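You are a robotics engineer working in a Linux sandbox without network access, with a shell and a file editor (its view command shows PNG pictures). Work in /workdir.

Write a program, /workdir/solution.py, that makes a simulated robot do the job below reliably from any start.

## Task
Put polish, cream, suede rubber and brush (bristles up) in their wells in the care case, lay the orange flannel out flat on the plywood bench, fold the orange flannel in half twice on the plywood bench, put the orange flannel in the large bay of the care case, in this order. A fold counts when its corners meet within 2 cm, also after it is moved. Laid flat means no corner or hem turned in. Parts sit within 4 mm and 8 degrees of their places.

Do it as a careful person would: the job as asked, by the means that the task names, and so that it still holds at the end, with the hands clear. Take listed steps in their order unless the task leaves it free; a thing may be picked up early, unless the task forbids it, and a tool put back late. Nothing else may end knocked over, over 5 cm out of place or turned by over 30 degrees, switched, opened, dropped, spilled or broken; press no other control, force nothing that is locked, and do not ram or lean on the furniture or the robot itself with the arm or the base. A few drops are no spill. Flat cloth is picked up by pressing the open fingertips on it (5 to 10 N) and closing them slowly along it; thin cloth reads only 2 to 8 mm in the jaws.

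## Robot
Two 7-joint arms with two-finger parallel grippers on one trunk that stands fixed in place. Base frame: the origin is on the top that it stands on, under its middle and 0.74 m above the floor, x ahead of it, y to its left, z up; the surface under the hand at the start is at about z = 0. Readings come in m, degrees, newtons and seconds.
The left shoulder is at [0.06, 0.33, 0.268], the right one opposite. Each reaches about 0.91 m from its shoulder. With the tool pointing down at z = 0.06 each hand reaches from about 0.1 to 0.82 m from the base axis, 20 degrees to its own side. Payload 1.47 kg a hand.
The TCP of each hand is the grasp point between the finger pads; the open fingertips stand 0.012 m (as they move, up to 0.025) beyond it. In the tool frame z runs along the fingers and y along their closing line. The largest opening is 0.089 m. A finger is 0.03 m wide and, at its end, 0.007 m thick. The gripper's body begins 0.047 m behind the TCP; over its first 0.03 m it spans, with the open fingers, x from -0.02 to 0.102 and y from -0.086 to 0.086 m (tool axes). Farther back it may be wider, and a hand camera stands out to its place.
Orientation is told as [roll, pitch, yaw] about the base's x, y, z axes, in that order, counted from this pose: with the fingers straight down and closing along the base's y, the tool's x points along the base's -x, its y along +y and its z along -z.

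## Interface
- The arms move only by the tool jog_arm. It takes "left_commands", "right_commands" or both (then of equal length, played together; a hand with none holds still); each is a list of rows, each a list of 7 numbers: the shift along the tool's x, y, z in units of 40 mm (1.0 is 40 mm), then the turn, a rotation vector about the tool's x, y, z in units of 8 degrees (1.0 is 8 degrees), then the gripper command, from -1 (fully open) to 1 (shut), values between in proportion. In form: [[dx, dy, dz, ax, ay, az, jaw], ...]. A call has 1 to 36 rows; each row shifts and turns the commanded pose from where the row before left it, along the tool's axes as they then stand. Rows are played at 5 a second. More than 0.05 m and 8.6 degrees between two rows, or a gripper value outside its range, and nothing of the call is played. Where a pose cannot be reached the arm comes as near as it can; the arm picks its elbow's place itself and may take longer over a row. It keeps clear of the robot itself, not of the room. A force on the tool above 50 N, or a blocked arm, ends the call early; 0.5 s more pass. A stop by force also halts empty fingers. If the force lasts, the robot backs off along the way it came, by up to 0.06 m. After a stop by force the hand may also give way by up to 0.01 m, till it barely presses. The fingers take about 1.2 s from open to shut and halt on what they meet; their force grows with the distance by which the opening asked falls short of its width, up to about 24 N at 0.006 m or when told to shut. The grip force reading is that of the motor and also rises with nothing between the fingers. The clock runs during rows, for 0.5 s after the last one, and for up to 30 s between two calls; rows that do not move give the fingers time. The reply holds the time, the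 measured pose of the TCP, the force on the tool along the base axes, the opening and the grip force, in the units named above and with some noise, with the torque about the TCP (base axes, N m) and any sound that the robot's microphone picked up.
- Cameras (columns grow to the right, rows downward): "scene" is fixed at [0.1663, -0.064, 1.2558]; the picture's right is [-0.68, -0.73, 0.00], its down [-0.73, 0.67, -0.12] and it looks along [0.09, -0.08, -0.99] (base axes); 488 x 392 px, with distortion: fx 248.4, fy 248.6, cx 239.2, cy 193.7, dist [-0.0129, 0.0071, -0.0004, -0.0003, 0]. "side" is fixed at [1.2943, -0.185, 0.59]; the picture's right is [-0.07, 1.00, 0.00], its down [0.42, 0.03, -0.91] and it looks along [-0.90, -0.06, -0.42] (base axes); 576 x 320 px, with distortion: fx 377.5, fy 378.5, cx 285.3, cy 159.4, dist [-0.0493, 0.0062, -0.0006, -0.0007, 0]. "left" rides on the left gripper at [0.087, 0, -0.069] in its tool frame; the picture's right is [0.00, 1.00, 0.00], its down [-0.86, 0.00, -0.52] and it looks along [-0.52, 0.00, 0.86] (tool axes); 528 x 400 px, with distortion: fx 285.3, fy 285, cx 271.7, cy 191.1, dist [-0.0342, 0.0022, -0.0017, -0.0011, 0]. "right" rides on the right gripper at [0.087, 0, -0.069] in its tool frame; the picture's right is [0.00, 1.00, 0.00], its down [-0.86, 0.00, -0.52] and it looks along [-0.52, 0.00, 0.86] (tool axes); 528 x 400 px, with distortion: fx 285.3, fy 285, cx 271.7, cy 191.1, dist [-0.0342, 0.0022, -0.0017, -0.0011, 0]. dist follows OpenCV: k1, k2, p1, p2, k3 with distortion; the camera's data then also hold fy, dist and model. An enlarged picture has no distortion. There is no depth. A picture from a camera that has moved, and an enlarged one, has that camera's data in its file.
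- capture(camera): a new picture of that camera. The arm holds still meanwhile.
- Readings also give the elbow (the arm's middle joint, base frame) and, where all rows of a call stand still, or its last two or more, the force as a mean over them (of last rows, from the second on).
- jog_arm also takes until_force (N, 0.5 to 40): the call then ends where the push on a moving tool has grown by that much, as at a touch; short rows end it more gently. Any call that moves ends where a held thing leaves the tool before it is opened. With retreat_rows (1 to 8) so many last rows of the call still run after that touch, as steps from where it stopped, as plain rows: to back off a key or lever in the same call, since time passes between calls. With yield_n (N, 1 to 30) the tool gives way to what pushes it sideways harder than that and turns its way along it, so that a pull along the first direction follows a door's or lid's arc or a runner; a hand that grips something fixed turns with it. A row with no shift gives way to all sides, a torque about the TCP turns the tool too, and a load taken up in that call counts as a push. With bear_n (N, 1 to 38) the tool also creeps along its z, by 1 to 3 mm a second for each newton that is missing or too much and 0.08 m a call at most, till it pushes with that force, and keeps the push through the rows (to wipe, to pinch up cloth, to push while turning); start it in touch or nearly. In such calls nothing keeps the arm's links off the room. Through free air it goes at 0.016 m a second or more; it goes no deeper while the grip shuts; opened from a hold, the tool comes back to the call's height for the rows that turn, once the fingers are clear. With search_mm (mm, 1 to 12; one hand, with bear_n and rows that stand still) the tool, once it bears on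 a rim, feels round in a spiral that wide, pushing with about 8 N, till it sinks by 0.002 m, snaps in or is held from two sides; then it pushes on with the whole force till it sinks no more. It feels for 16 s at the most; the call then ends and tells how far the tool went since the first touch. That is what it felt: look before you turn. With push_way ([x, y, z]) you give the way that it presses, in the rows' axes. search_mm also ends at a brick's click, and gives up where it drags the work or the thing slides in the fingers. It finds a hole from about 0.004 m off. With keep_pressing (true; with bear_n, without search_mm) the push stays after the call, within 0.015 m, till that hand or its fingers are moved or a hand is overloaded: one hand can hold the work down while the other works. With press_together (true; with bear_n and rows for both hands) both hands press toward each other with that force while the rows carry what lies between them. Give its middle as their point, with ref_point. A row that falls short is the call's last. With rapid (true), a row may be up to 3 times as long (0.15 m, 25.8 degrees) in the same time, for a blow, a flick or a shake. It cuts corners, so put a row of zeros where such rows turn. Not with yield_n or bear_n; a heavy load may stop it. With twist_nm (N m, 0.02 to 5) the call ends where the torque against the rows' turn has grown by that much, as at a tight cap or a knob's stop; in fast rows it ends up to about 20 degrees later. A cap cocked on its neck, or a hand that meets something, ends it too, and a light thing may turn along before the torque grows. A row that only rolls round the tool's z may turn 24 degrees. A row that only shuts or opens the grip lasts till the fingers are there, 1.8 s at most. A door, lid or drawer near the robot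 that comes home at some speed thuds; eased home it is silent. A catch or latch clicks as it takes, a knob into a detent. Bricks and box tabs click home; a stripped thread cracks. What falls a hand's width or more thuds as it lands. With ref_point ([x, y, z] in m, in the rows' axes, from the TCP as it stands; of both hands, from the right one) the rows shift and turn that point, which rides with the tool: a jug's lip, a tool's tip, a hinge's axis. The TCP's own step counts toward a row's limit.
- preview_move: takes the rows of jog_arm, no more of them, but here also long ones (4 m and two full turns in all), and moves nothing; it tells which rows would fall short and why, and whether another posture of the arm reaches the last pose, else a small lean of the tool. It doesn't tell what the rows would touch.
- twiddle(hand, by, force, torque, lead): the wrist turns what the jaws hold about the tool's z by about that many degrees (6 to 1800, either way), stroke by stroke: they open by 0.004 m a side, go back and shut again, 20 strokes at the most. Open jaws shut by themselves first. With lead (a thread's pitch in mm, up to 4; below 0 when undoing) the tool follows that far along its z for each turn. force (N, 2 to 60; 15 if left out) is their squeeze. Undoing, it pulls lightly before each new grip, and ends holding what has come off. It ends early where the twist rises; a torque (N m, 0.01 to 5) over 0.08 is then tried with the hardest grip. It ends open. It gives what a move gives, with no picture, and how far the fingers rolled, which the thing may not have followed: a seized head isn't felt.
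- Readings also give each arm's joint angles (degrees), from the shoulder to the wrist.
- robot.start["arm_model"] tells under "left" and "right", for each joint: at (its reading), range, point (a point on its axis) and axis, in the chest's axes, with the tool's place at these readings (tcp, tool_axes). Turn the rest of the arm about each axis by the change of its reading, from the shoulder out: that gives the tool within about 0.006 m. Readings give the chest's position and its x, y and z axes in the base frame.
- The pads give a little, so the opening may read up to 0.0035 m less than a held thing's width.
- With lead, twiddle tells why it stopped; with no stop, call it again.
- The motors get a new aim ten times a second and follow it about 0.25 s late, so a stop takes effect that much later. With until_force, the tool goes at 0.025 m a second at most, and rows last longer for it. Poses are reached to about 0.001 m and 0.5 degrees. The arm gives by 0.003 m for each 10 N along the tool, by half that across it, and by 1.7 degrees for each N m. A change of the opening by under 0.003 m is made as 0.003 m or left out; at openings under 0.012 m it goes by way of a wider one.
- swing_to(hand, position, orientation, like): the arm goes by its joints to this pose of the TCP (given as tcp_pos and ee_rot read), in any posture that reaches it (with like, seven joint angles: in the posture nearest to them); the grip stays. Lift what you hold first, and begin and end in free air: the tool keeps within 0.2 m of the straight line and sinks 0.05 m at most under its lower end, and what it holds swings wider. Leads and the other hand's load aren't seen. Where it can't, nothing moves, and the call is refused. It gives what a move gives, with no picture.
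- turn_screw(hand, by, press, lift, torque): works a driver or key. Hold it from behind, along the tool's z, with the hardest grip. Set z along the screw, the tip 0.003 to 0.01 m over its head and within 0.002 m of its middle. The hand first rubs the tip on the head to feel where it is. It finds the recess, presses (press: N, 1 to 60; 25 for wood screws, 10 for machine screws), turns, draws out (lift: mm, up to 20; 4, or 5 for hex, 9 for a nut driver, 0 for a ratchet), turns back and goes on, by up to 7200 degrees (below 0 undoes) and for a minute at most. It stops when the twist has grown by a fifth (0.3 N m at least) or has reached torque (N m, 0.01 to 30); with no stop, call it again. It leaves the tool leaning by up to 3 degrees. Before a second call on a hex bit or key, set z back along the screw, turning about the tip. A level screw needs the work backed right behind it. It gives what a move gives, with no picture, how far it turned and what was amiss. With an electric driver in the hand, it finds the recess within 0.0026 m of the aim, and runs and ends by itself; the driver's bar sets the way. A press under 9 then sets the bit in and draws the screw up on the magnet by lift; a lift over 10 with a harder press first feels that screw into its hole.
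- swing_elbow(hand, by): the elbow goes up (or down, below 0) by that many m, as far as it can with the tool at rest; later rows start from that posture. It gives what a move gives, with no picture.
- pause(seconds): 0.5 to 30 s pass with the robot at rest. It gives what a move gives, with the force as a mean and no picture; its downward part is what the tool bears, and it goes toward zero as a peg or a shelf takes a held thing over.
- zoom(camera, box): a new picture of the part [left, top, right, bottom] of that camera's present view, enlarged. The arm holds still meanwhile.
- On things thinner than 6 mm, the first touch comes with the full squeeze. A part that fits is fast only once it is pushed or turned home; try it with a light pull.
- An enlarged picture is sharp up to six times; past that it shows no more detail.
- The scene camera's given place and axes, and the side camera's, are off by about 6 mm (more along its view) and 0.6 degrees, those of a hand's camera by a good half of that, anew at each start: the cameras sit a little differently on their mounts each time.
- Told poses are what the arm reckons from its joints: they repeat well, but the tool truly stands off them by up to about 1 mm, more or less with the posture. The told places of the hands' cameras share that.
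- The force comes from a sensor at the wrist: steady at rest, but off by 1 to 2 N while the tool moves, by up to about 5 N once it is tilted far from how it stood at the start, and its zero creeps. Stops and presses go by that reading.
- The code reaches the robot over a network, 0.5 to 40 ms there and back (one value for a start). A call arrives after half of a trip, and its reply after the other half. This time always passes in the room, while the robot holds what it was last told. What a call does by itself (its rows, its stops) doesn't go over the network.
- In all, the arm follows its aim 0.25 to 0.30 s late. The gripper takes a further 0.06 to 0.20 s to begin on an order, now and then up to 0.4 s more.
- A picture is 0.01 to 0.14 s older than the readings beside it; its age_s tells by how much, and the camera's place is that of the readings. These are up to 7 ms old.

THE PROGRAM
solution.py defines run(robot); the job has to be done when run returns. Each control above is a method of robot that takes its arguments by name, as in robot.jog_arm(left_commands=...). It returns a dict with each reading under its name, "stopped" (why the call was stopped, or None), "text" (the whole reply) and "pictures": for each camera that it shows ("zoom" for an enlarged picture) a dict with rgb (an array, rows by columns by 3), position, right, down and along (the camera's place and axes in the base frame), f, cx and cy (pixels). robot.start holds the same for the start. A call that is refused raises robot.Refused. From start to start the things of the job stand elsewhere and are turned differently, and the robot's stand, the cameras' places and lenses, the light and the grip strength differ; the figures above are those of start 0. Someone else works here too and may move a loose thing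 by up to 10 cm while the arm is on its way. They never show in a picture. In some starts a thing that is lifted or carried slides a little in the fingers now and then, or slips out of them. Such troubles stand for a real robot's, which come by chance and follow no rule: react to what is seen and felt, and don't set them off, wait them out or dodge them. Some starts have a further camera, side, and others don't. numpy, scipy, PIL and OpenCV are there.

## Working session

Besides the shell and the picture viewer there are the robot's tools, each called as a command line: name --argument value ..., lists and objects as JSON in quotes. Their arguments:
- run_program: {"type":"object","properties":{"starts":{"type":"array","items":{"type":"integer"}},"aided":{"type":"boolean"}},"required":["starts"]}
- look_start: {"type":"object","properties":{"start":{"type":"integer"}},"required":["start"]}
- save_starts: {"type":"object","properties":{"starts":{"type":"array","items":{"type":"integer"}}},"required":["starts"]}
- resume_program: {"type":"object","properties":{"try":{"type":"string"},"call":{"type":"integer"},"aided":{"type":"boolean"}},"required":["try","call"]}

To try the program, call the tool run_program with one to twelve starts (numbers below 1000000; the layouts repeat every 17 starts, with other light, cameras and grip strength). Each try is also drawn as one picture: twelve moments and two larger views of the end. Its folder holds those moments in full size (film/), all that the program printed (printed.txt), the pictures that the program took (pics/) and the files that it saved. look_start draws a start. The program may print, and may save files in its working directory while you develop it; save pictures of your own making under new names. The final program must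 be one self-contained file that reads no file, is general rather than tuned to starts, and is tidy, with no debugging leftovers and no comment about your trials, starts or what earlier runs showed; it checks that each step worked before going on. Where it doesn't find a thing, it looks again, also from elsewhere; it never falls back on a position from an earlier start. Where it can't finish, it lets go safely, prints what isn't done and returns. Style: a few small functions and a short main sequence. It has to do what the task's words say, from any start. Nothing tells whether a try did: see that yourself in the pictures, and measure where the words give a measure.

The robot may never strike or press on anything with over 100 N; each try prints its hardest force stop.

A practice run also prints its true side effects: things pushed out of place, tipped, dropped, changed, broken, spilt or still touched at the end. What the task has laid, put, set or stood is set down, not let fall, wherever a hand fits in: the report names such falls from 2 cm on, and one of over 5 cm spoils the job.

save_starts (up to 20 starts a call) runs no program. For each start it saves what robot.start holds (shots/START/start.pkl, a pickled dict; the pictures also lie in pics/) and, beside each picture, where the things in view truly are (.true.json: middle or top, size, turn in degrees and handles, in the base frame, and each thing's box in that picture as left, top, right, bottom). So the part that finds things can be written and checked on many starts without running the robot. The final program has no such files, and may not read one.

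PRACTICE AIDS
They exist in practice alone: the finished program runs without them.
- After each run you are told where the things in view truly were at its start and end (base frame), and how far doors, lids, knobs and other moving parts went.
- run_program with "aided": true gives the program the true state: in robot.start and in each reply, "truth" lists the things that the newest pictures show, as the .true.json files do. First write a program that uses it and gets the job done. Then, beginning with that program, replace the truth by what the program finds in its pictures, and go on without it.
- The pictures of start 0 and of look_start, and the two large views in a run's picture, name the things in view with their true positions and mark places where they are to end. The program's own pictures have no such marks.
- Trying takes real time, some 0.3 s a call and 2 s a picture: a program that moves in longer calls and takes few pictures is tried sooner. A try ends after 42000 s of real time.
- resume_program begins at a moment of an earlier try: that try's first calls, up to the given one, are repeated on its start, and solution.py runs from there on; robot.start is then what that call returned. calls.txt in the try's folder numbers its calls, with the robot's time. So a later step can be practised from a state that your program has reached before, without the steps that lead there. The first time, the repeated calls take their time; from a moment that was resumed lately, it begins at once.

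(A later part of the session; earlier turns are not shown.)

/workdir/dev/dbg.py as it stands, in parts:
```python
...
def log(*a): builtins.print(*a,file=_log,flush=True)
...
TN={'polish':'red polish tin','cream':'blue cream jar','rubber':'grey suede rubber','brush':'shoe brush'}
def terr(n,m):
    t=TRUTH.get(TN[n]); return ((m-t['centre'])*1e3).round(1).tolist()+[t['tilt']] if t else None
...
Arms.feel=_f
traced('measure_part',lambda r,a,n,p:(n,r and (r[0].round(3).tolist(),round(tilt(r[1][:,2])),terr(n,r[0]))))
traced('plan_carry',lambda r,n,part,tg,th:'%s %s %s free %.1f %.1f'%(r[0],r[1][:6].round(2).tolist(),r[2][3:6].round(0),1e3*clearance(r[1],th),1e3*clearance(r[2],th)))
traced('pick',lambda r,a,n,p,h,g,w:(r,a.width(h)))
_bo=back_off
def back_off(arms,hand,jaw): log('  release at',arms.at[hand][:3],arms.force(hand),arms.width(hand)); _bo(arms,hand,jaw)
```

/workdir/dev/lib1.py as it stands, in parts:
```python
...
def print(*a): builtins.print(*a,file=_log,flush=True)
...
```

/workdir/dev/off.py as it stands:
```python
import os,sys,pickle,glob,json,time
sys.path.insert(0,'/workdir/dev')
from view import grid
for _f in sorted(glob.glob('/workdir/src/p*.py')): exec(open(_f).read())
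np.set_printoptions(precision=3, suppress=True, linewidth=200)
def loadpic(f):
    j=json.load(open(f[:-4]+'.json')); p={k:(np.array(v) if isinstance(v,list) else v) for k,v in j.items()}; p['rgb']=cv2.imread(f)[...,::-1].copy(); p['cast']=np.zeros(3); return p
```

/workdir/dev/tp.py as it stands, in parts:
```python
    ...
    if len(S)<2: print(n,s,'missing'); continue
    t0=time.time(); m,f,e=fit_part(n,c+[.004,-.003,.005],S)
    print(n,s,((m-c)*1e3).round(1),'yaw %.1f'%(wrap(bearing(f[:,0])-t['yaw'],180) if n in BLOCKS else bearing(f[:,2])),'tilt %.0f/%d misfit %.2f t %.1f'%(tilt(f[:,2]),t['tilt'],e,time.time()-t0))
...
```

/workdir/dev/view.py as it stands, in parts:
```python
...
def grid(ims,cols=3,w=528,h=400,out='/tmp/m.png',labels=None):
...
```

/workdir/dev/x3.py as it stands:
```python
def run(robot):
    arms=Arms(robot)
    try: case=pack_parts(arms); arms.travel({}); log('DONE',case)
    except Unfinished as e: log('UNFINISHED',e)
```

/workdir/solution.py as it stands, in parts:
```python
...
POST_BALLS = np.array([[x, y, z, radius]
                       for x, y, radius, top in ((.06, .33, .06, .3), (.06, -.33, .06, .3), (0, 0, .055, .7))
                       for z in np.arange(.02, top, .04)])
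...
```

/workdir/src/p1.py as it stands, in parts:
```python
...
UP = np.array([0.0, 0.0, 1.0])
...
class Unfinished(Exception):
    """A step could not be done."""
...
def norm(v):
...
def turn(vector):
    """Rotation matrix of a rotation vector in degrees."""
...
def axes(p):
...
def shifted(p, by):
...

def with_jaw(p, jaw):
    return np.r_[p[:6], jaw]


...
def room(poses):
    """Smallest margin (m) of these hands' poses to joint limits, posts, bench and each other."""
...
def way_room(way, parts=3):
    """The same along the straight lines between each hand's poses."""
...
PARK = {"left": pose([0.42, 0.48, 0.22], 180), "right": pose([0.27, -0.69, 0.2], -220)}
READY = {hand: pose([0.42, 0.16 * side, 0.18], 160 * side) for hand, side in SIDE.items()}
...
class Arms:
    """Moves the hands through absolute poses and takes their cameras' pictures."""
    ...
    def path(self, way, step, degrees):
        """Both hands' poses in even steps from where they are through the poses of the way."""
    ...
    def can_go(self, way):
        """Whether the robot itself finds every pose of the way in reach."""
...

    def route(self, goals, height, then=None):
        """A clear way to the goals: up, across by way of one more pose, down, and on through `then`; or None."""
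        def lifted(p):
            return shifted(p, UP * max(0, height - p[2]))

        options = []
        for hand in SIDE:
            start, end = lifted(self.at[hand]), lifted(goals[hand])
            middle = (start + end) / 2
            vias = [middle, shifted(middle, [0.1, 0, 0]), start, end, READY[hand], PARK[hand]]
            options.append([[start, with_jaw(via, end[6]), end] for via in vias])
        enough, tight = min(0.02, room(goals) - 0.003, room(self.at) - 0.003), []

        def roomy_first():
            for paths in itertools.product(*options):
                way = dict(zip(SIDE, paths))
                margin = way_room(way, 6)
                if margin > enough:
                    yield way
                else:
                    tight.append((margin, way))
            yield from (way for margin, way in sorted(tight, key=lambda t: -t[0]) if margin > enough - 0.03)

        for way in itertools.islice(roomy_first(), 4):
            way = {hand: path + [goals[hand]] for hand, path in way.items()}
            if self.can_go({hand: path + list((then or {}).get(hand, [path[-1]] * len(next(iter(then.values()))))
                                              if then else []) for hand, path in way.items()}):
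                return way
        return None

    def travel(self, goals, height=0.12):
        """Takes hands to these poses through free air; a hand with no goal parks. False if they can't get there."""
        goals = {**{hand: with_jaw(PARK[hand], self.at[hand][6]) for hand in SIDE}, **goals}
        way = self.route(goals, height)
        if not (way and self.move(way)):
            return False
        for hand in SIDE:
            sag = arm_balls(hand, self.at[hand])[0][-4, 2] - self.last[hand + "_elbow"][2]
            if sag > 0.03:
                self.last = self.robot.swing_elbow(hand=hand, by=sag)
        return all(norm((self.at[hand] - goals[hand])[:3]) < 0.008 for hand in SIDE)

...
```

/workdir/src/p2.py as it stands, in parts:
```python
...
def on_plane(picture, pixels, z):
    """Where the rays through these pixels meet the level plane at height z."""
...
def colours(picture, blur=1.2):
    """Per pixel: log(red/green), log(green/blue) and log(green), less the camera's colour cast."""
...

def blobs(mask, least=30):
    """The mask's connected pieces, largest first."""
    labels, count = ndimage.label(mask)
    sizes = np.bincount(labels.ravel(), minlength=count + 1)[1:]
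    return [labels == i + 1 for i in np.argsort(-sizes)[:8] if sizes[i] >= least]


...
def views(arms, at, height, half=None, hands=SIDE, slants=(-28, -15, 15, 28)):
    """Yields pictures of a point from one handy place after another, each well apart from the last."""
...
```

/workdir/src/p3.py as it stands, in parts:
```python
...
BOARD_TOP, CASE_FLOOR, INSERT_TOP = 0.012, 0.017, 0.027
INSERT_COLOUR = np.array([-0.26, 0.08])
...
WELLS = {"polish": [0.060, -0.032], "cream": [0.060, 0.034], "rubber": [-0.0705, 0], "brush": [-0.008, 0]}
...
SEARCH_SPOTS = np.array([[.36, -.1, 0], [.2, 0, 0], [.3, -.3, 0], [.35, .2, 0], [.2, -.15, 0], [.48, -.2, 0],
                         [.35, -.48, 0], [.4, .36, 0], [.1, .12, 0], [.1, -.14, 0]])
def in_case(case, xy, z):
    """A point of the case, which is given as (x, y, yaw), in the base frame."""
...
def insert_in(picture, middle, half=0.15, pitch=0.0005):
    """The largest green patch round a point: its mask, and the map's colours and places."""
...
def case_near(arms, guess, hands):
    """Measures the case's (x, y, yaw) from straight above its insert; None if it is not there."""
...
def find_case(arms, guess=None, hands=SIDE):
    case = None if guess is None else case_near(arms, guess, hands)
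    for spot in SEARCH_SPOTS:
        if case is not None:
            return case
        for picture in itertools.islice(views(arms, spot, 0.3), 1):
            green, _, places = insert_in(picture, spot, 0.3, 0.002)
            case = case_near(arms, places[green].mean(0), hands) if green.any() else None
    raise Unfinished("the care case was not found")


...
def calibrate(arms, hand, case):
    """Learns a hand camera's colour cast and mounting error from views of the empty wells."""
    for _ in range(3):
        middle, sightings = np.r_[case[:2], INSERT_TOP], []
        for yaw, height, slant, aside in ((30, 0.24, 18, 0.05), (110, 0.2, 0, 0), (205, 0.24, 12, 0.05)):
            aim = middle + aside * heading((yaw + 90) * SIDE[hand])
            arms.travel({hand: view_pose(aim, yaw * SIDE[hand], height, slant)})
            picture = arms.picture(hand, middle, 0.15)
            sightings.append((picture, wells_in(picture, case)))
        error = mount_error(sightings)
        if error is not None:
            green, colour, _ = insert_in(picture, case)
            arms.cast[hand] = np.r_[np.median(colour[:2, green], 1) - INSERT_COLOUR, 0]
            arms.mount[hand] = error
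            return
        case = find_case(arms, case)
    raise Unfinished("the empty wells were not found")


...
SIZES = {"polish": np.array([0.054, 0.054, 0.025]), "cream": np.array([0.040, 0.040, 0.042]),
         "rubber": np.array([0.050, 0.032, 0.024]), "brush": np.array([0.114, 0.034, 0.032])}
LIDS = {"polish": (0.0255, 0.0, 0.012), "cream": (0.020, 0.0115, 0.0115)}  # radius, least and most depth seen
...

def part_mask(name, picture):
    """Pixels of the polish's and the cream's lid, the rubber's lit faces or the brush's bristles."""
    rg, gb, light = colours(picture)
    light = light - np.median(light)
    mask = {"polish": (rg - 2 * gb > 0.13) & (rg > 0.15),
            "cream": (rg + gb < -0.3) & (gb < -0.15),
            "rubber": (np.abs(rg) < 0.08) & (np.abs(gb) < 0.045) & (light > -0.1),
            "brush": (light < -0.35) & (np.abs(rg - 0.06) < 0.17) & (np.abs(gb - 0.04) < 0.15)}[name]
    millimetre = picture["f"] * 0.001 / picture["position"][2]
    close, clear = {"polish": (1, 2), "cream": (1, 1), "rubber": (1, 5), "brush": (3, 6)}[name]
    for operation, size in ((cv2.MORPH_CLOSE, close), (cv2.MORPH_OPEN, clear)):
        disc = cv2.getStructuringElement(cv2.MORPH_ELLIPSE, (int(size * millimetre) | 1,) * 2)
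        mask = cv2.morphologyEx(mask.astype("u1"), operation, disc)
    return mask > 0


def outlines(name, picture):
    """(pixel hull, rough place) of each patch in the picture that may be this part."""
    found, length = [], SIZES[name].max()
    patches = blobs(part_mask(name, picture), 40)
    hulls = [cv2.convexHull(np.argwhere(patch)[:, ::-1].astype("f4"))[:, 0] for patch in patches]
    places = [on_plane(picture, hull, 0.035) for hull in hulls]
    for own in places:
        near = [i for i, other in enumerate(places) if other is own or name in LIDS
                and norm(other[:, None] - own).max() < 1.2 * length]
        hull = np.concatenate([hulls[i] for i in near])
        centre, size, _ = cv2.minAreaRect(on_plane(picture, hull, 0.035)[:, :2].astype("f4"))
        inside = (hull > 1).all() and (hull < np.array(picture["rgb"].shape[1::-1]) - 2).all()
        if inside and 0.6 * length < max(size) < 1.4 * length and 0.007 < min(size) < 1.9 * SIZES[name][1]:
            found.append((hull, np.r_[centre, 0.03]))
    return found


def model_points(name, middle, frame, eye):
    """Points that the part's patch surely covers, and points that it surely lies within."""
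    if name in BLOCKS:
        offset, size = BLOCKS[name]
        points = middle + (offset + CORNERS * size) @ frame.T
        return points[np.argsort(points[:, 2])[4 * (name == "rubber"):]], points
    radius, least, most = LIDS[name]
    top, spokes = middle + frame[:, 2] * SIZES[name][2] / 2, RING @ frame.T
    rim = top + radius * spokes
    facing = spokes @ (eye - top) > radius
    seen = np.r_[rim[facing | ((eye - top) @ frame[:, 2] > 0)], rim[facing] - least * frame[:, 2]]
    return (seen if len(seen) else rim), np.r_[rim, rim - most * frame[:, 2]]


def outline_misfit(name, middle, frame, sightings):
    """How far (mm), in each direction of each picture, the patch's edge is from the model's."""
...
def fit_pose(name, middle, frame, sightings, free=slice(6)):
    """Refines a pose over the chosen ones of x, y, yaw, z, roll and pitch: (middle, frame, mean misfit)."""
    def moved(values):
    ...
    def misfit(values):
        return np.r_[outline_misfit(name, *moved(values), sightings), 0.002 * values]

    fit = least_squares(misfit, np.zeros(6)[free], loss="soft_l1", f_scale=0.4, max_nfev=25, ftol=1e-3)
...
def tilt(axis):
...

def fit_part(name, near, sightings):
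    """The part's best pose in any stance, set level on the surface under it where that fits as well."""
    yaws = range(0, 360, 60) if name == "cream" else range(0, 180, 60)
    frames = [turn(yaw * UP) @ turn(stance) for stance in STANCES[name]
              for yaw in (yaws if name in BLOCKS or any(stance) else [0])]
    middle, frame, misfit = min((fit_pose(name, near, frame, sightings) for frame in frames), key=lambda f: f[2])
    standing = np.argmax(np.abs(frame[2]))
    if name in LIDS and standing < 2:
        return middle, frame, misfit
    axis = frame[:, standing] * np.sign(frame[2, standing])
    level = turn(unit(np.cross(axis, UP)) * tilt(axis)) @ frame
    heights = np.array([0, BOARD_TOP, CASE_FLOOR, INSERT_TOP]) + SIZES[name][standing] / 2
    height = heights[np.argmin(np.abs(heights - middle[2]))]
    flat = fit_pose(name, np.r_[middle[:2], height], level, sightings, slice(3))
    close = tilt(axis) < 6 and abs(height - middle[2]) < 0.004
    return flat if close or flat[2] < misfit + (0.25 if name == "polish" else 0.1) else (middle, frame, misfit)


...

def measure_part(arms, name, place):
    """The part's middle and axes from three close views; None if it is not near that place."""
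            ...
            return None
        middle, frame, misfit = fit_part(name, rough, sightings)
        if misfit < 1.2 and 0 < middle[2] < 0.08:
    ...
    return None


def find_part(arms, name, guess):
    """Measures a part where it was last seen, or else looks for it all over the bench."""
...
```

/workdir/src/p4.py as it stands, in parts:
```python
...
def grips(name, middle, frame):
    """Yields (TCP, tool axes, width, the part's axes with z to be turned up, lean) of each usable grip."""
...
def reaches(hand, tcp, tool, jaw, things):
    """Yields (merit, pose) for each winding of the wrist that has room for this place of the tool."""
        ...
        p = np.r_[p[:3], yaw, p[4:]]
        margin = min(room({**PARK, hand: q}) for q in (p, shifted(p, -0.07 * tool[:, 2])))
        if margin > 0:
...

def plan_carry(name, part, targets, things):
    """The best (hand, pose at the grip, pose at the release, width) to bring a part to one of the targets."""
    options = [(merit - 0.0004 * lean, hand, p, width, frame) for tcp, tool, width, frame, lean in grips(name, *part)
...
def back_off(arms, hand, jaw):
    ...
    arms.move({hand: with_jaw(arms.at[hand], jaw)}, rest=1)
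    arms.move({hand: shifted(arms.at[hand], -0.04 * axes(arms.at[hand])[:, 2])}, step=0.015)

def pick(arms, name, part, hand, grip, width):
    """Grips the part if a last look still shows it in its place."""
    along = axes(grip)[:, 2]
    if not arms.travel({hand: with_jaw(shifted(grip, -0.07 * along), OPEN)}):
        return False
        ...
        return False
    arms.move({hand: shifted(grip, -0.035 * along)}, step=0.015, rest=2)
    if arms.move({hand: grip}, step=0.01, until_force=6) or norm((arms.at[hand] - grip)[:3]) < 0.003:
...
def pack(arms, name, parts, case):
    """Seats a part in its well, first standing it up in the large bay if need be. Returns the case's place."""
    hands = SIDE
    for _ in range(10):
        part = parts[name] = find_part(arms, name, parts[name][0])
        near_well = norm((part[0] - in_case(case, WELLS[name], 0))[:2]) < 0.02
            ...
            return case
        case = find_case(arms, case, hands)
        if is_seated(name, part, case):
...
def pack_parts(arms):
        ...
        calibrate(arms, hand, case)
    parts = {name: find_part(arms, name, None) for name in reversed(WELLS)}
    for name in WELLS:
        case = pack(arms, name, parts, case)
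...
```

View /tmp/m.png

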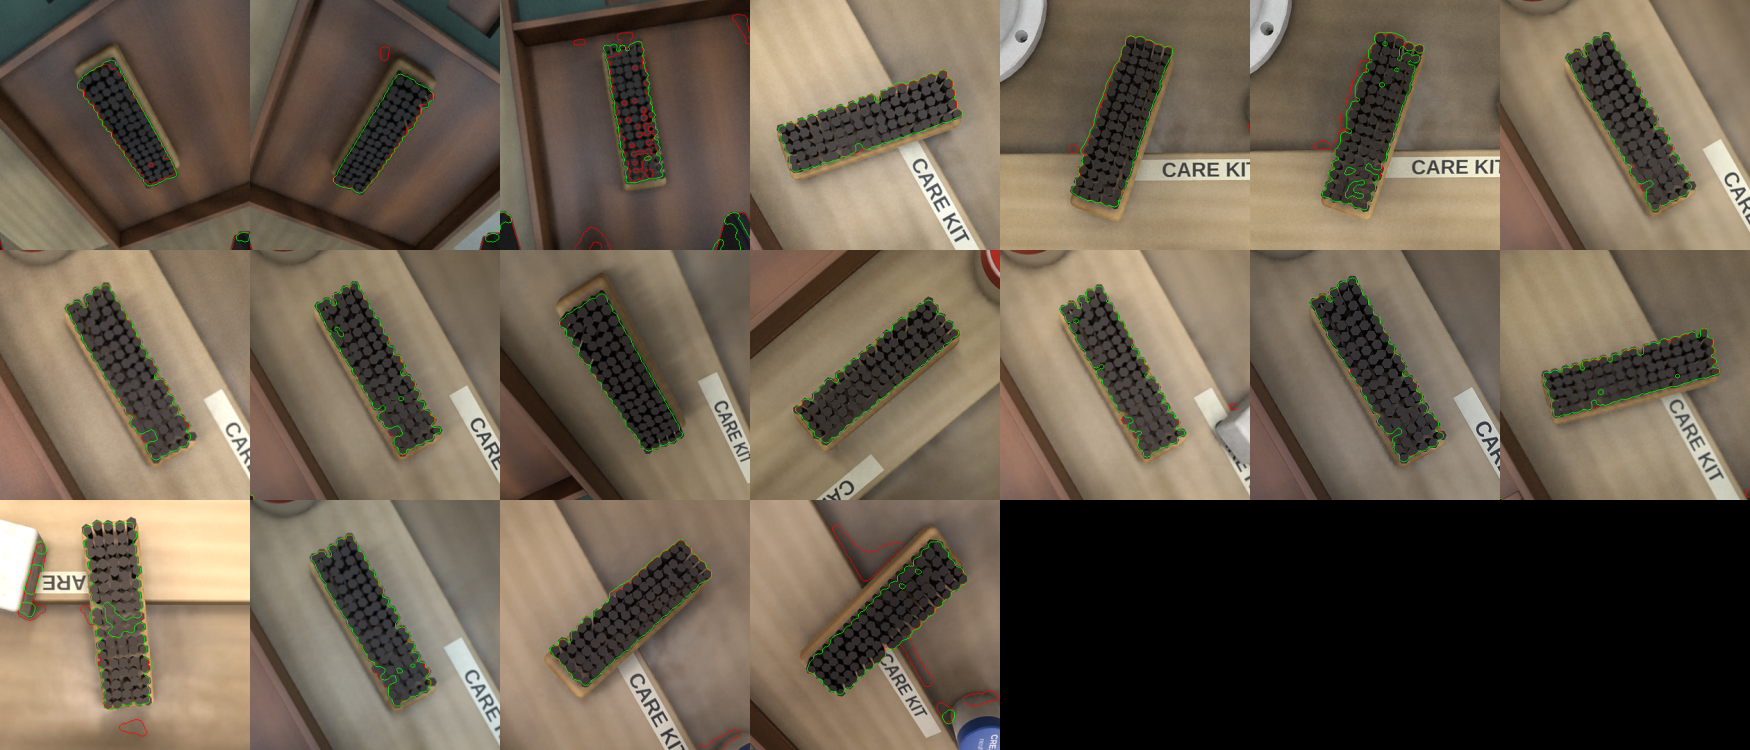

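```bash
cd /workdir; cat > dev/ed.py <<'E'
def sub(f,a,b):
    f='/workdir/'+f; s=open(f).read(); assert s.count(a)==1,(f,a,s.count(a)); open(f,'w').write(s.replace(a,b))
def between(f,a,b,new):
    f='/workdir/'+f; s=open(f).read(); i=s.index(a); j=s.index(b,i+1) if b else len(s); open(f,'w').write(s[:i]+new+s[j:])
E
python - <<'E'
exec(open('/workdir/dev/ed.py').read())
between('src/p3.py','def part_mask(','def model_points(','''def part_mask(name, picture):
    """Pixels of the polish's and the cream's lid, the rubber's lit faces or the brush's bristles."""
    rg, gb, light = colours(picture)
    light = light - np.median(light)
    millimetre = picture["f"] * 0.001 / picture["position"][2]
    if name == "polish":
        return smoothed((rg - 2 * gb > 0.13) & (rg > 0.15), millimetre, 2 * millimetre)
    if name == "cream":
        return smoothed((rg + gb < -0.3) & (gb < -0.15), millimetre, millimetre)
    if name == "rubber":
        return smoothed((np.abs(rg) < 0.08) & (np.abs(gb) < 0.045) & (light > -0.1), millimetre, 5 * millimetre)
    detail = np.abs(light - cv2.GaussianBlur(light, (0, 0), max(1.8, millimetre)))
    rough = smoothed(cv2.GaussianBlur(detail, (0, 0), 1.5 * millimetre) > 0.022, 12 * millimetre, 0)
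    dark = light + 1.3 * np.maximum(0, rg + gb - 0.12) < -0.12
    grey = (np.abs(rg - 0.06) < 0.17) & (np.abs(gb - 0.04) < 0.15)
    return smoothed(rough & dark & grey, 3 * millimetre, 6 * millimetre)


def outlines(name, picture):
    """(pixel hull, rough place) of each patch in the picture that may be this part."""
    found, length = [], SIZES[name].max()
    patches = blobs(part_mask(name, picture), 40)
    hulls = [cv2.convexHull(np.argwhere(patch)[:, ::-1].astype("f4"))[:, 0] for patch in patches]
    for own in hulls:
        pixel = (on_plane(picture, own.mean(0), 0.03) - picture["position"]) @ picture["along"] / picture["f"]
        hull = np.concatenate([other for other in hulls if other is own or name in LIDS
                               and norm(other[:, None] - own).max() * pixel < 1.2 * length])
        centre, size, _ = cv2.minAreaRect(hull)
        inside = (hull > 1).all() and (hull < np.array(picture["rgb"].shape[1::-1]) - 2).all()
        if inside and 0.6 * length < max(size) * pixel < 1.5 * length and 0.007 < min(size) * pixel < 2 * SIZES[name][1]:
            found.append((hull, on_plane(picture, centre, 0.03)))
    return found


''')
sub('src/p2.py','def blobs(','''def smoothed(mask, close, clear):
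    """The mask without gaps narrower than `close` pixels and specks narrower than `clear`."""
    for operation, size in ((cv2.MORPH_CLOSE, close), (cv2.MORPH_OPEN, clear)):
        disc = cv2.getStructuringElement(cv2.MORPH_ELLIPSE, (int(size) | 1,) * 2)
        mask = cv2.morphologyEx(mask.astype("u1"), operation, disc)
    return mask > 0


def blobs(''')
sub('src/p3.py','''        return np.r_[outline_misfit(name, *moved(values), sightings), 0.002 * values]
''','''        middle, frame = moved(values)
        rolled = frame[2, 1] * (name == "brush")  # the bristles do not show a roll, and the jaws undo it
        return np.r_[outline_misfit(name, middle, frame, sightings), 0.002 * values, [20 * rolled] * 5]
''')
sub('src/p3.py','''    middle, frame, misfit = min((fit_pose(name, near, frame, sightings) for frame in frames), key=lambda f: f[2])
''','''    fits = [fit_pose(name, near, frame, sightings) for frame in frames]
    middle, frame, misfit = min(fits, key=lambda fit: fit[2] + (name in LIDS and tilt(fit[1][:, 2]) > 115))
''')
sub('src/p3.py','''    case = None if guess is None else case_near(arms, guess, hands)
    for spot in SEARCH_SPOTS:
        if case is not None:
            return case
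        for picture in itertools.islice(views(arms, spot, 0.3), 1):
            green, _, places = insert_in(picture, spot, 0.3, 0.002)
            case = case_near(arms, places[green].mean(0), hands) if green.any() else None
    raise Unfinished("the care case was not found")
''','''    """Measures the case where it was last seen, or else looks for it all over the bench."""
    case = None if guess is None else case_near(arms, guess, hands)
    for spot in np.r_[SEARCH_SPOTS, SEARCH_SPOTS[:4]]:
        for picture in itertools.islice(views(arms, spot, 0.3), int(case is None)):
            green, _, places = insert_in(picture, spot, 0.3, 0.002)
            case = case_near(arms, places[green].mean(0), hands) if green.any() else None
    if case is None:
        raise Unfinished("the care case was not found")
    return case
''')
between('src/p1.py','    def route(','    def travel(','''    def routes(self, goals, height):
        """Yields ways to the goals, the roomy ones first: up, across by way of one more pose, and down."""
        def lifted(p):
            return shifted(p, UP * max(0, height - p[2]))

        options = []
        for hand in SIDE:
            start, end = lifted(self.at[hand]), lifted(goals[hand])
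            middle = (start + end) / 2
            vias = [middle, shifted(middle, [0.1, 0, 0]), start, end, READY[hand], PARK[hand]]
            options.append([[start, with_jaw(via, end[6]), end, goals[hand]] for via in vias])
        enough, tight = min(0.02, room(goals) - 0.003, room(self.at) - 0.003), []
        for paths in itertools.product(*options):
            way = dict(zip(SIDE, paths))
            margin = way_room({hand: path[:3] for hand, path in way.items()}, 6)
            if margin > enough:
                yield way
            elif margin > enough - 0.03:
                tight.append((margin, way))
        yield from (way for _, way in sorted(tight, key=lambda option: -option[0]))

    def route(self, goals, height=0.12, then=None):
        """The first of those ways that is in reach, also on through the poses in `then`; or None."""
        goals = {**{hand: with_jaw(PARK[hand], self.at[hand][6]) for hand in SIDE}, **goals}
        count = max(map(len, then.values())) if then else 0
        onward = {hand: list((then or {}).get(hand, [goals[hand]] * count)) for hand in SIDE}
        return next((way for way in itertools.islice(self.routes(goals, height), 4)
                     if self.can_go({hand: way[hand] + onward[hand] for hand in SIDE})), None)

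''')
sub('src/p1.py','''        goals = {**{hand: with_jaw(PARK[hand], self.at[hand][6]) for hand in SIDE}, **goals}
        way = self.route(goals, height)
''','''        way = self.route(goals, height)
''')
sub('src/p1.py','norm((self.at[hand] - goals[hand])[:3]) < 0.008','norm((self.at[hand] - way[hand][-1])[:3]) < 0.008')
between('src/p4.py','def plan_carry(','def back_off(','''def plan_carry(arms, name, part, targets, things):
    """The best (hand, pose at the grip, pose at the release, width) to bring a part to one of the targets."""
    options = [(merit - 0.0004 * lean, hand, p, width, frame) for tcp, tool, width, frame, lean in grips(name, *part)
               for hand in SIDE for merit, p in reaches(hand, tcp, tool, width + 0.016, things)]
    plans = []
    for merit, hand, p, width, frame in sorted(options, key=lambda option: -option[0]):
        carries = [(place, turn(yaw * UP) @ frame.T) for place, yaw in targets]
        ends = [(more - 0.00002 * abs(q[3] - p[3]), q) for place, carry in carries for more, q in
                reaches(hand, place + carry @ (p[:3] - part[0]), carry @ axes(p), width + 0.005, things)]
        plans += [(merit + more, hand, p, q, width) for more, q in sorted(ends, key=lambda end: -end[0])[:1]]
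        if len(plans) == 24:
            break
    for _, hand, p, q, width in sorted(plans, key=lambda plan: -plan[0]):
        onward = [p, shifted(p, 0.07 * UP), shifted(q, 0.055 * UP), q, drawn_back(q, 0.04)]
        if arms.route({hand: drawn_back(p, 0.07)}, then={hand: onward}):
            return hand, p, q, width
    raise Unfinished(f"no hand has room to move the {name}")


''')
sub('src/p1.py','def with_jaw(','''def drawn_back(p, by):
    return shifted(p, -by * axes(p)[:, 2])


def with_jaw(''')
sub('src/p4.py','shifted(p, -0.07 * tool[:, 2])','drawn_back(p, 0.07)')
sub('src/p4.py','shifted(arms.at[hand], -0.04 * axes(arms.at[hand])[:, 2])','drawn_back(arms.at[hand], 0.04)')
sub('src/p4.py','''    along = axes(grip)[:, 2]
''','')
sub('src/p4.py','shifted(grip, -0.07 * along)','drawn_back(grip, 0.07)')
sub('src/p4.py','shifted(grip, -0.035 * along)','drawn_back(grip, 0.035)')
sub('src/p4.py','plan_carry(name, part, targets, things)\n        if','plan_carry(arms, name, part, targets, things)\n        if')
sub('src/p4.py','    hands = SIDE\n','')
sub('src/p4.py','find_case(arms, case, hands)','find_case(arms, case)')
sub('dev/dbg.py','lambda r,n,part,tg,th:','lambda r,a,n,part,tg,th:')
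sub('dev/dbg.py',"def terr(","""_on=outline_near
NF=[0]
def outline_near(name,picture,place,within):
    r=_on(name,picture,place,within)
    if r is None: NF[0]+=1; log('  no outline',name,NF[0]); pickle.dump((name,picture,place),open('fail%d.pkl'%NF[0],'wb'))
    return r
_tr=Arms.travel
def _t(s,goals,*a):
    r=_tr(s,goals,*a)
    if not r: log('  no travel t',s.last['clock'],{h:p[:6].round(2).tolist() for h,p in goals.items()})
    return r
Arms.travel=_t
def terr(""")
E
python dev/tp.py brush; cat > /tmp/t2.py <<'E'
exec(open('/workdir/dev/off.py').read())
for s in (0,1,6,12):
  q=loadpic('/workdir/runs/012_start%d/pics/005_zoom.png'%s); c=colours(q); g=(c[0]<-0.12)&(c[1]>-0.08)&(c[1]<0.3)
  for f in sorted(glob.glob('/workdir/runs/012_start%d/pics/0[0-4]*left.png'%s))[1:]:
    p=loadpic(f); p['cast']=np.r_[np.median(c[:2,g],1)-INSERT_COLOUR,0]
    print(s,f[-12:],p['position'],{n:[o[1][:2].round(2).tolist() for o in outlines(n,p)] for n in SIZES})
E
python /tmp/t2.py
```

```text
brush 0 [-0.7  0.8  5. ] yaw 0.1 tilt 0/0 misfit 0.52 t 0.1
brush 1 [-1.3 -0.7 -0.3] yaw -0.3 tilt 9/10 misfit 0.28 t 0.1
brush 2 [-0.   0.1  0. ] yaw -0.2 tilt 0/0 misfit 0.31 t 0.1
brush 4 [-0.3 -0.2  0. ] yaw 0.2 tilt 0/0 misfit 0.36 t 0.1
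brush 6 [-0.9 -0.5  0. ] yaw 0.3 tilt 0/0 misfit 0.40 t 0.1
brush 7 [-0.9  0.1  0. ] yaw -1.4 tilt 0/0 misfit 0.34 t 0.1
brush 8 [-0.3 -0.   0. ] yaw -0.1 tilt 0/0 misfit 0.35 t 0.1
brush 11 [-0.2  0.2  0. ] yaw 0.2 tilt 0/0 misfit 0.54 t 0.1
brush 12 [-1.   0.6  0. ] yaw -1.4 tilt 0/0 misfit 0.39 t 0.1
brush 13 missing
brush 15 [-0.5  0.1  0. ] yaw -0.2 tilt 0/0 misfit 0.41 t 0.1
brush 16 [-1.4  0.1  0.7] yaw -1.3 tilt 11/12 misfit 0.33 t 0.1
0 003_left.png [ 0.284 -0.128  0.302] {'polish': [], 'cream': [[0.28, 0.09]], 'rubber': [[0.29, -0.06], [0.29, 0.07]], 'brush': []}
0 024_left.png [ 0.361 -0.15   0.299] {'polish': [[0.27, -0.31]], 'cream': [[-0.13, 0.04], [-0.27, 0.06]], 'rubber': [[0.29, -0.05]], 'brush': [[0.25, -0.17]]}
0 033_left.png [ 0.16  -0.218  0.302] {'polish': [], 'cream': [[0.28, 0.1], [0.01, 0.0]], 'rubber': [[0.3, -0.06]], 'brush': [[0.25, -0.17]]}
0 043_left.png [ 0.281 -0.011  0.301] {'polish': [[0.28, -0.32]], 'cream': [], 'rubber': [[0.3, -0.06]], 'brush': [[0.25, -0.18]]}
0 045_left.png [0.24  0.07  0.301] {'polish': [], 'cream': [[0.29, 0.09], [-0.01, 0.02]], 'rubber': [[0.3, -0.06], [0.05, -0.01], [-0.01, 0.04]], 'brush': []}
1 003_left.png [ 0.2   -0.102  0.301] {'polish': [], 'cream': [], 'rubber': [[0.55, -0.37]], 'brush': [[0.92, -0.1], [1.09, -0.39]]}
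1 022_left.png [ 0.357 -0.15   0.301] {'polish': [[0.22, -0.37]], 'cream': [[0.13, -0.1]], 'rubber': [[0.16, 0.0]], 'brush': [[0.15, -0.22]]}
6 003_left.png [ 0.423 -0.047  0.301] {'polish': [], 'cream': [], 'rubber': [], 'brush': []}
6 024_left.png [ 0.363 -0.149  0.303] {'polish': [[0.22, -0.32]], 'cream': [[0.13, 0.02], [-0.0, -0.01], [-0.24, 0.04]], 'rubber': [[0.14, -0.06], [0.04, -0.01]], 'brush': [[0.22, -0.2], [-0.08, -0.01]]}
6 039_left.png [ 0.163 -0.215  0.299] {'polish': [], 'cream': [[0.14, 0.02], [0.01, -0.0]], 'rubber': [[0.14, -0.06]], 'brush': [[0.22, -0.2]]}
6 048_left.png [ 0.351 -0.204  0.301] {'polish': [[0.22, -0.32]], 'cream': [[0.13, 0.02], [0.0, 0.0]], 'rubber': [[0.15, -0.06], [0.04, 0.0], [-0.77, -0.3]], 'brush': [[0.22, -0.2], [-0.08, -0.0]]}
12 003_left.png [ 0.285 -0.128  0.301] {'polish': [], 'cream': [], 'rubber': [[0.55, -0.24]], 'brush': []}
12 024_left.png [ 0.36  -0.148  0.306] {'polish': [[0.22, -0.32]], 'cream': [[0.13, -0.03]], 'rubber': [[0.15, 0.03], [0.05, -0.0]], 'brush': [[0.2, -0.17]]}
12 046_left.png [ 0.242 -0.079  0.3  ] {'polish': [], 'cream': [[0.14, -0.03]], 'rubber': [[0.13, 0.04]], 'brush': [[0.19, -0.16]]}
```

```bash
cd /workdir; cat > /tmp/t3.py <<'E'
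exec(open('/workdir/dev/off.py').read())
ims=[]
D,T=pickle.load(open(f'/tmp/cal13.pkl','rb'))
for d in D:
    if d[0]=='shoe brush':
        p=d[2]; im=p['rgb'].copy(); cv2.drawContours(im,cv2.findContours(part_mask('brush',p).astype('u1'),cv2.RETR_LIST,1)[0],-1,(0,255,0),1); ims.append(im)
        c=colours(p); print(c[:,200,264],c[:,150,264],np.median(c[2]),p['cast'],len(outlines('brush',p)))
grid(ims,3,528,400)
for s in (0,2,7,1,12):
    D,T=pickle.load(open(f'/tmp/cal{s}.pkl','rb')); c=np.array(T['blue cream jar']['centre']); S=[]
    for d in D:
        if d[0]=='blue cream jar':
            o=outline_near('rubber',d[2],c,0.03)
            if o: S.append((d[2],o[0]))
    print(s,len(S),len(S)>1 and fit_part('rubber',c,S)[::2])
E
python /tmp/t3.py
```

```text
[0.092 0.101 4.551] [0.085 0.05  4.108] 5.1404524 [0.071 0.053 0.   ] 1
[0.059 0.035 4.255] [0.06  0.021 3.981] 5.095969 [0.071 0.053 0.   ] 0
0 1 False
2 1 False
7 1 False
1 0 False
12 0 False
```

View /tmp/m.png

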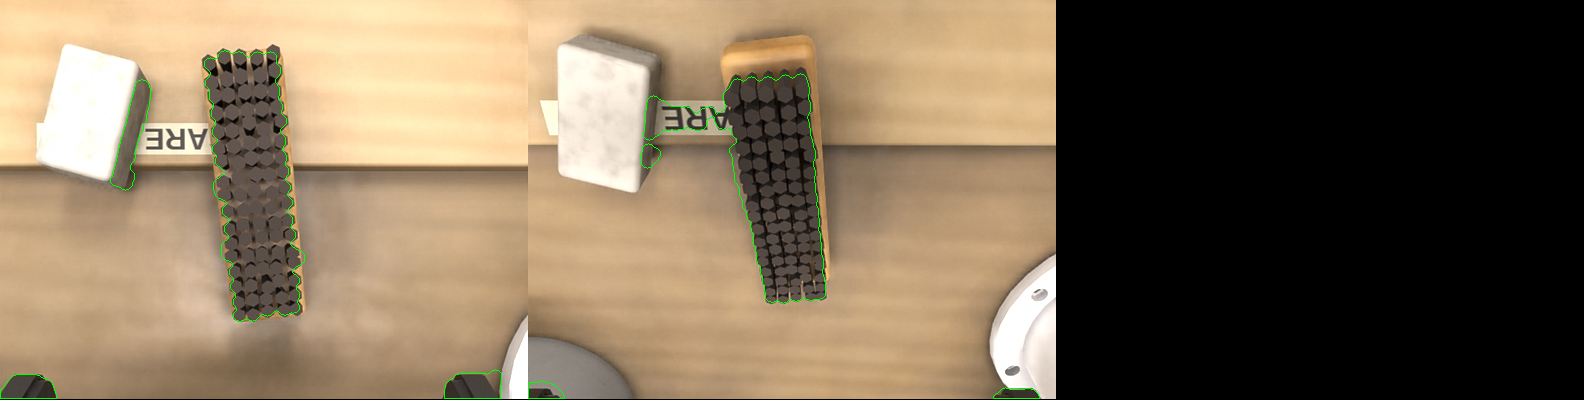

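```bash
cd /workdir; python - <<'E'
exec(open('/workdir/dev/ed.py').read())
sub('src/p3.py','''    return smoothed(rough & dark & grey, 3 * millimetre, 6 * millimetre)
''','''    bristles = smoothed(rough & dark & grey, 3 * millimetre, 6 * millimetre)
    core = smoothed(ndimage.binary_fill_holes(bristles), 0, 15 * millimetre)
    return bristles & (ndimage.distance_transform_edt(~core) < 3 * millimetre) & core.any()
''')
sub('src/p3.py','def fit_part(name, near, sightings):','def fit_part(name, near, sightings, case):')
sub('src/p3.py','''    heights = np.array([0, BOARD_TOP, CASE_FLOOR, INSERT_TOP]) + SIZES[name][standing] / 2
''','''    inside = (np.abs(((middle - in_case(case, [0, -0.1], 0)) @ turn(case[2] * UP))[:2]) < [0.105, 0.175]).all()
    heights = np.array([CASE_FLOOR, INSERT_TOP] if inside else [0, BOARD_TOP]) + SIZES[name][standing] / 2
''')
sub('src/p3.py','def measure_part(arms, name, place):','def measure_part(arms, name, place, case):')
sub('src/p3.py','fit_part(name, rough, sightings)','fit_part(name, rough, sightings, case)')
between('src/p3.py','def find_part(',None,'''def find_part(arms, name, parts, case):
    """Measures a part where it was last seen, or else looks for it all over the bench."""
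    guess = parts[name][0] if name in parts else None
    found, tried = None if guess is None else measure_part(arms, name, guess, case), []
    spots = SEARCH_SPOTS[np.argsort(norm(SEARCH_SPOTS - ([0.2, -0.1, 0] if guess is None else guess)))]
    others = [middle for other, (middle, _) in parts.items() if other != name]
    for spot in np.r_[spots, spots[:4]]:
        for picture in itertools.islice(views(arms, spot, 0.3), int(found is None)):
            for _, place in outlines(name, picture):
                free = norm(POST_BALLS[:, :2] - place[:2]).min() > 0.075
                if not found and free and norm(place - spot) < 0.25 and sum(norm(place - old) < 0.03 for old in tried) < 2:
                    tried.append(place)
                    found = measure_part(arms, name, place, case)
                    found = found if found and all(norm(found[0] - other) > 0.025 for other in others) else None
    if not found:
        raise Unfinished(f"the {name} was not found")
    return found


''')
sub('src/p4.py','find_part(arms, name, parts[name][0])','find_part(arms, name, parts, case)')
sub('src/p4.py','''    parts = {name: find_part(arms, name, None) for name in reversed(WELLS)}
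''','''    parts = {}
    for name in WELLS:
        parts[name] = find_part(arms, name, parts, case)
''')
sub('dev/dbg.py','lambda r,a,n,p:(n,','lambda r,a,n,p,c:(n,')
sub('dev/tp.py','c+[.004,-.003,.005],S)',"c+[.004,-.003,.005],S,np.r_[np.array(T['wooden care case']['centre'][:2])+[0,.1],0])")
E
python dev/tp.py | awk '{print}' | cut -c1-70 | awk '{ if ($0 ~ /missing/ || $(NF-2)>0.5 || $0 ~ /brush/) print}'; cat src/p[1-4].py dev/dbg.py dev/x3.py > solution.py
```

```text
polish 11 [-0.7 -0.2 -0.5] yaw -149.9 tilt 0/0 misfit 0.75 t 0.0
brush 0 [-0.6  1.   0. ] yaw -0.1 tilt 0/0 misfit 0.60 t 0.1
brush 1 [-0.6 -1.2  4.1] yaw 0.4 tilt 13/10 misfit 0.62 t 0.1
brush 2 [-0.3  0.4  0. ] yaw -0.6 tilt 0/0 misfit 0.52 t 0.1
brush 4 [-0.4 -0.1  0. ] yaw -0.2 tilt 0/0 misfit 0.60 t 0.1
brush 6 [-1.  -0.4  0. ] yaw -0.6 tilt 0/0 misfit 0.67 t 0.1
brush 7 [-1.1 -0.   0. ] yaw -1.3 tilt 0/0 misfit 0.39 t 0.1
brush 8 [-0.1  0.4  0. ] yaw 0.3 tilt 0/0 misfit 0.89 t 0.1
brush 11 [-0.2  0.4  0. ] yaw -0.3 tilt 0/0 misfit 0.72 t 0.1
brush 12 [-0.6  0.4  0. ] yaw -1.3 tilt 0/0 misfit 0.42 t 0.1
brush 13 [ 0.1  0.3 -1.2] yaw -0.0 tilt 9/10 misfit 0.35 t 0.1
brush 15 [-0.5  0.3  0. ] yaw -0.6 tilt 0/0 misfit 0.57 t 0.1
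brush 16 [-1.6  0.2  0.5] yaw -1.2 tilt 11/12 misfit 0.29 t 0.1
```

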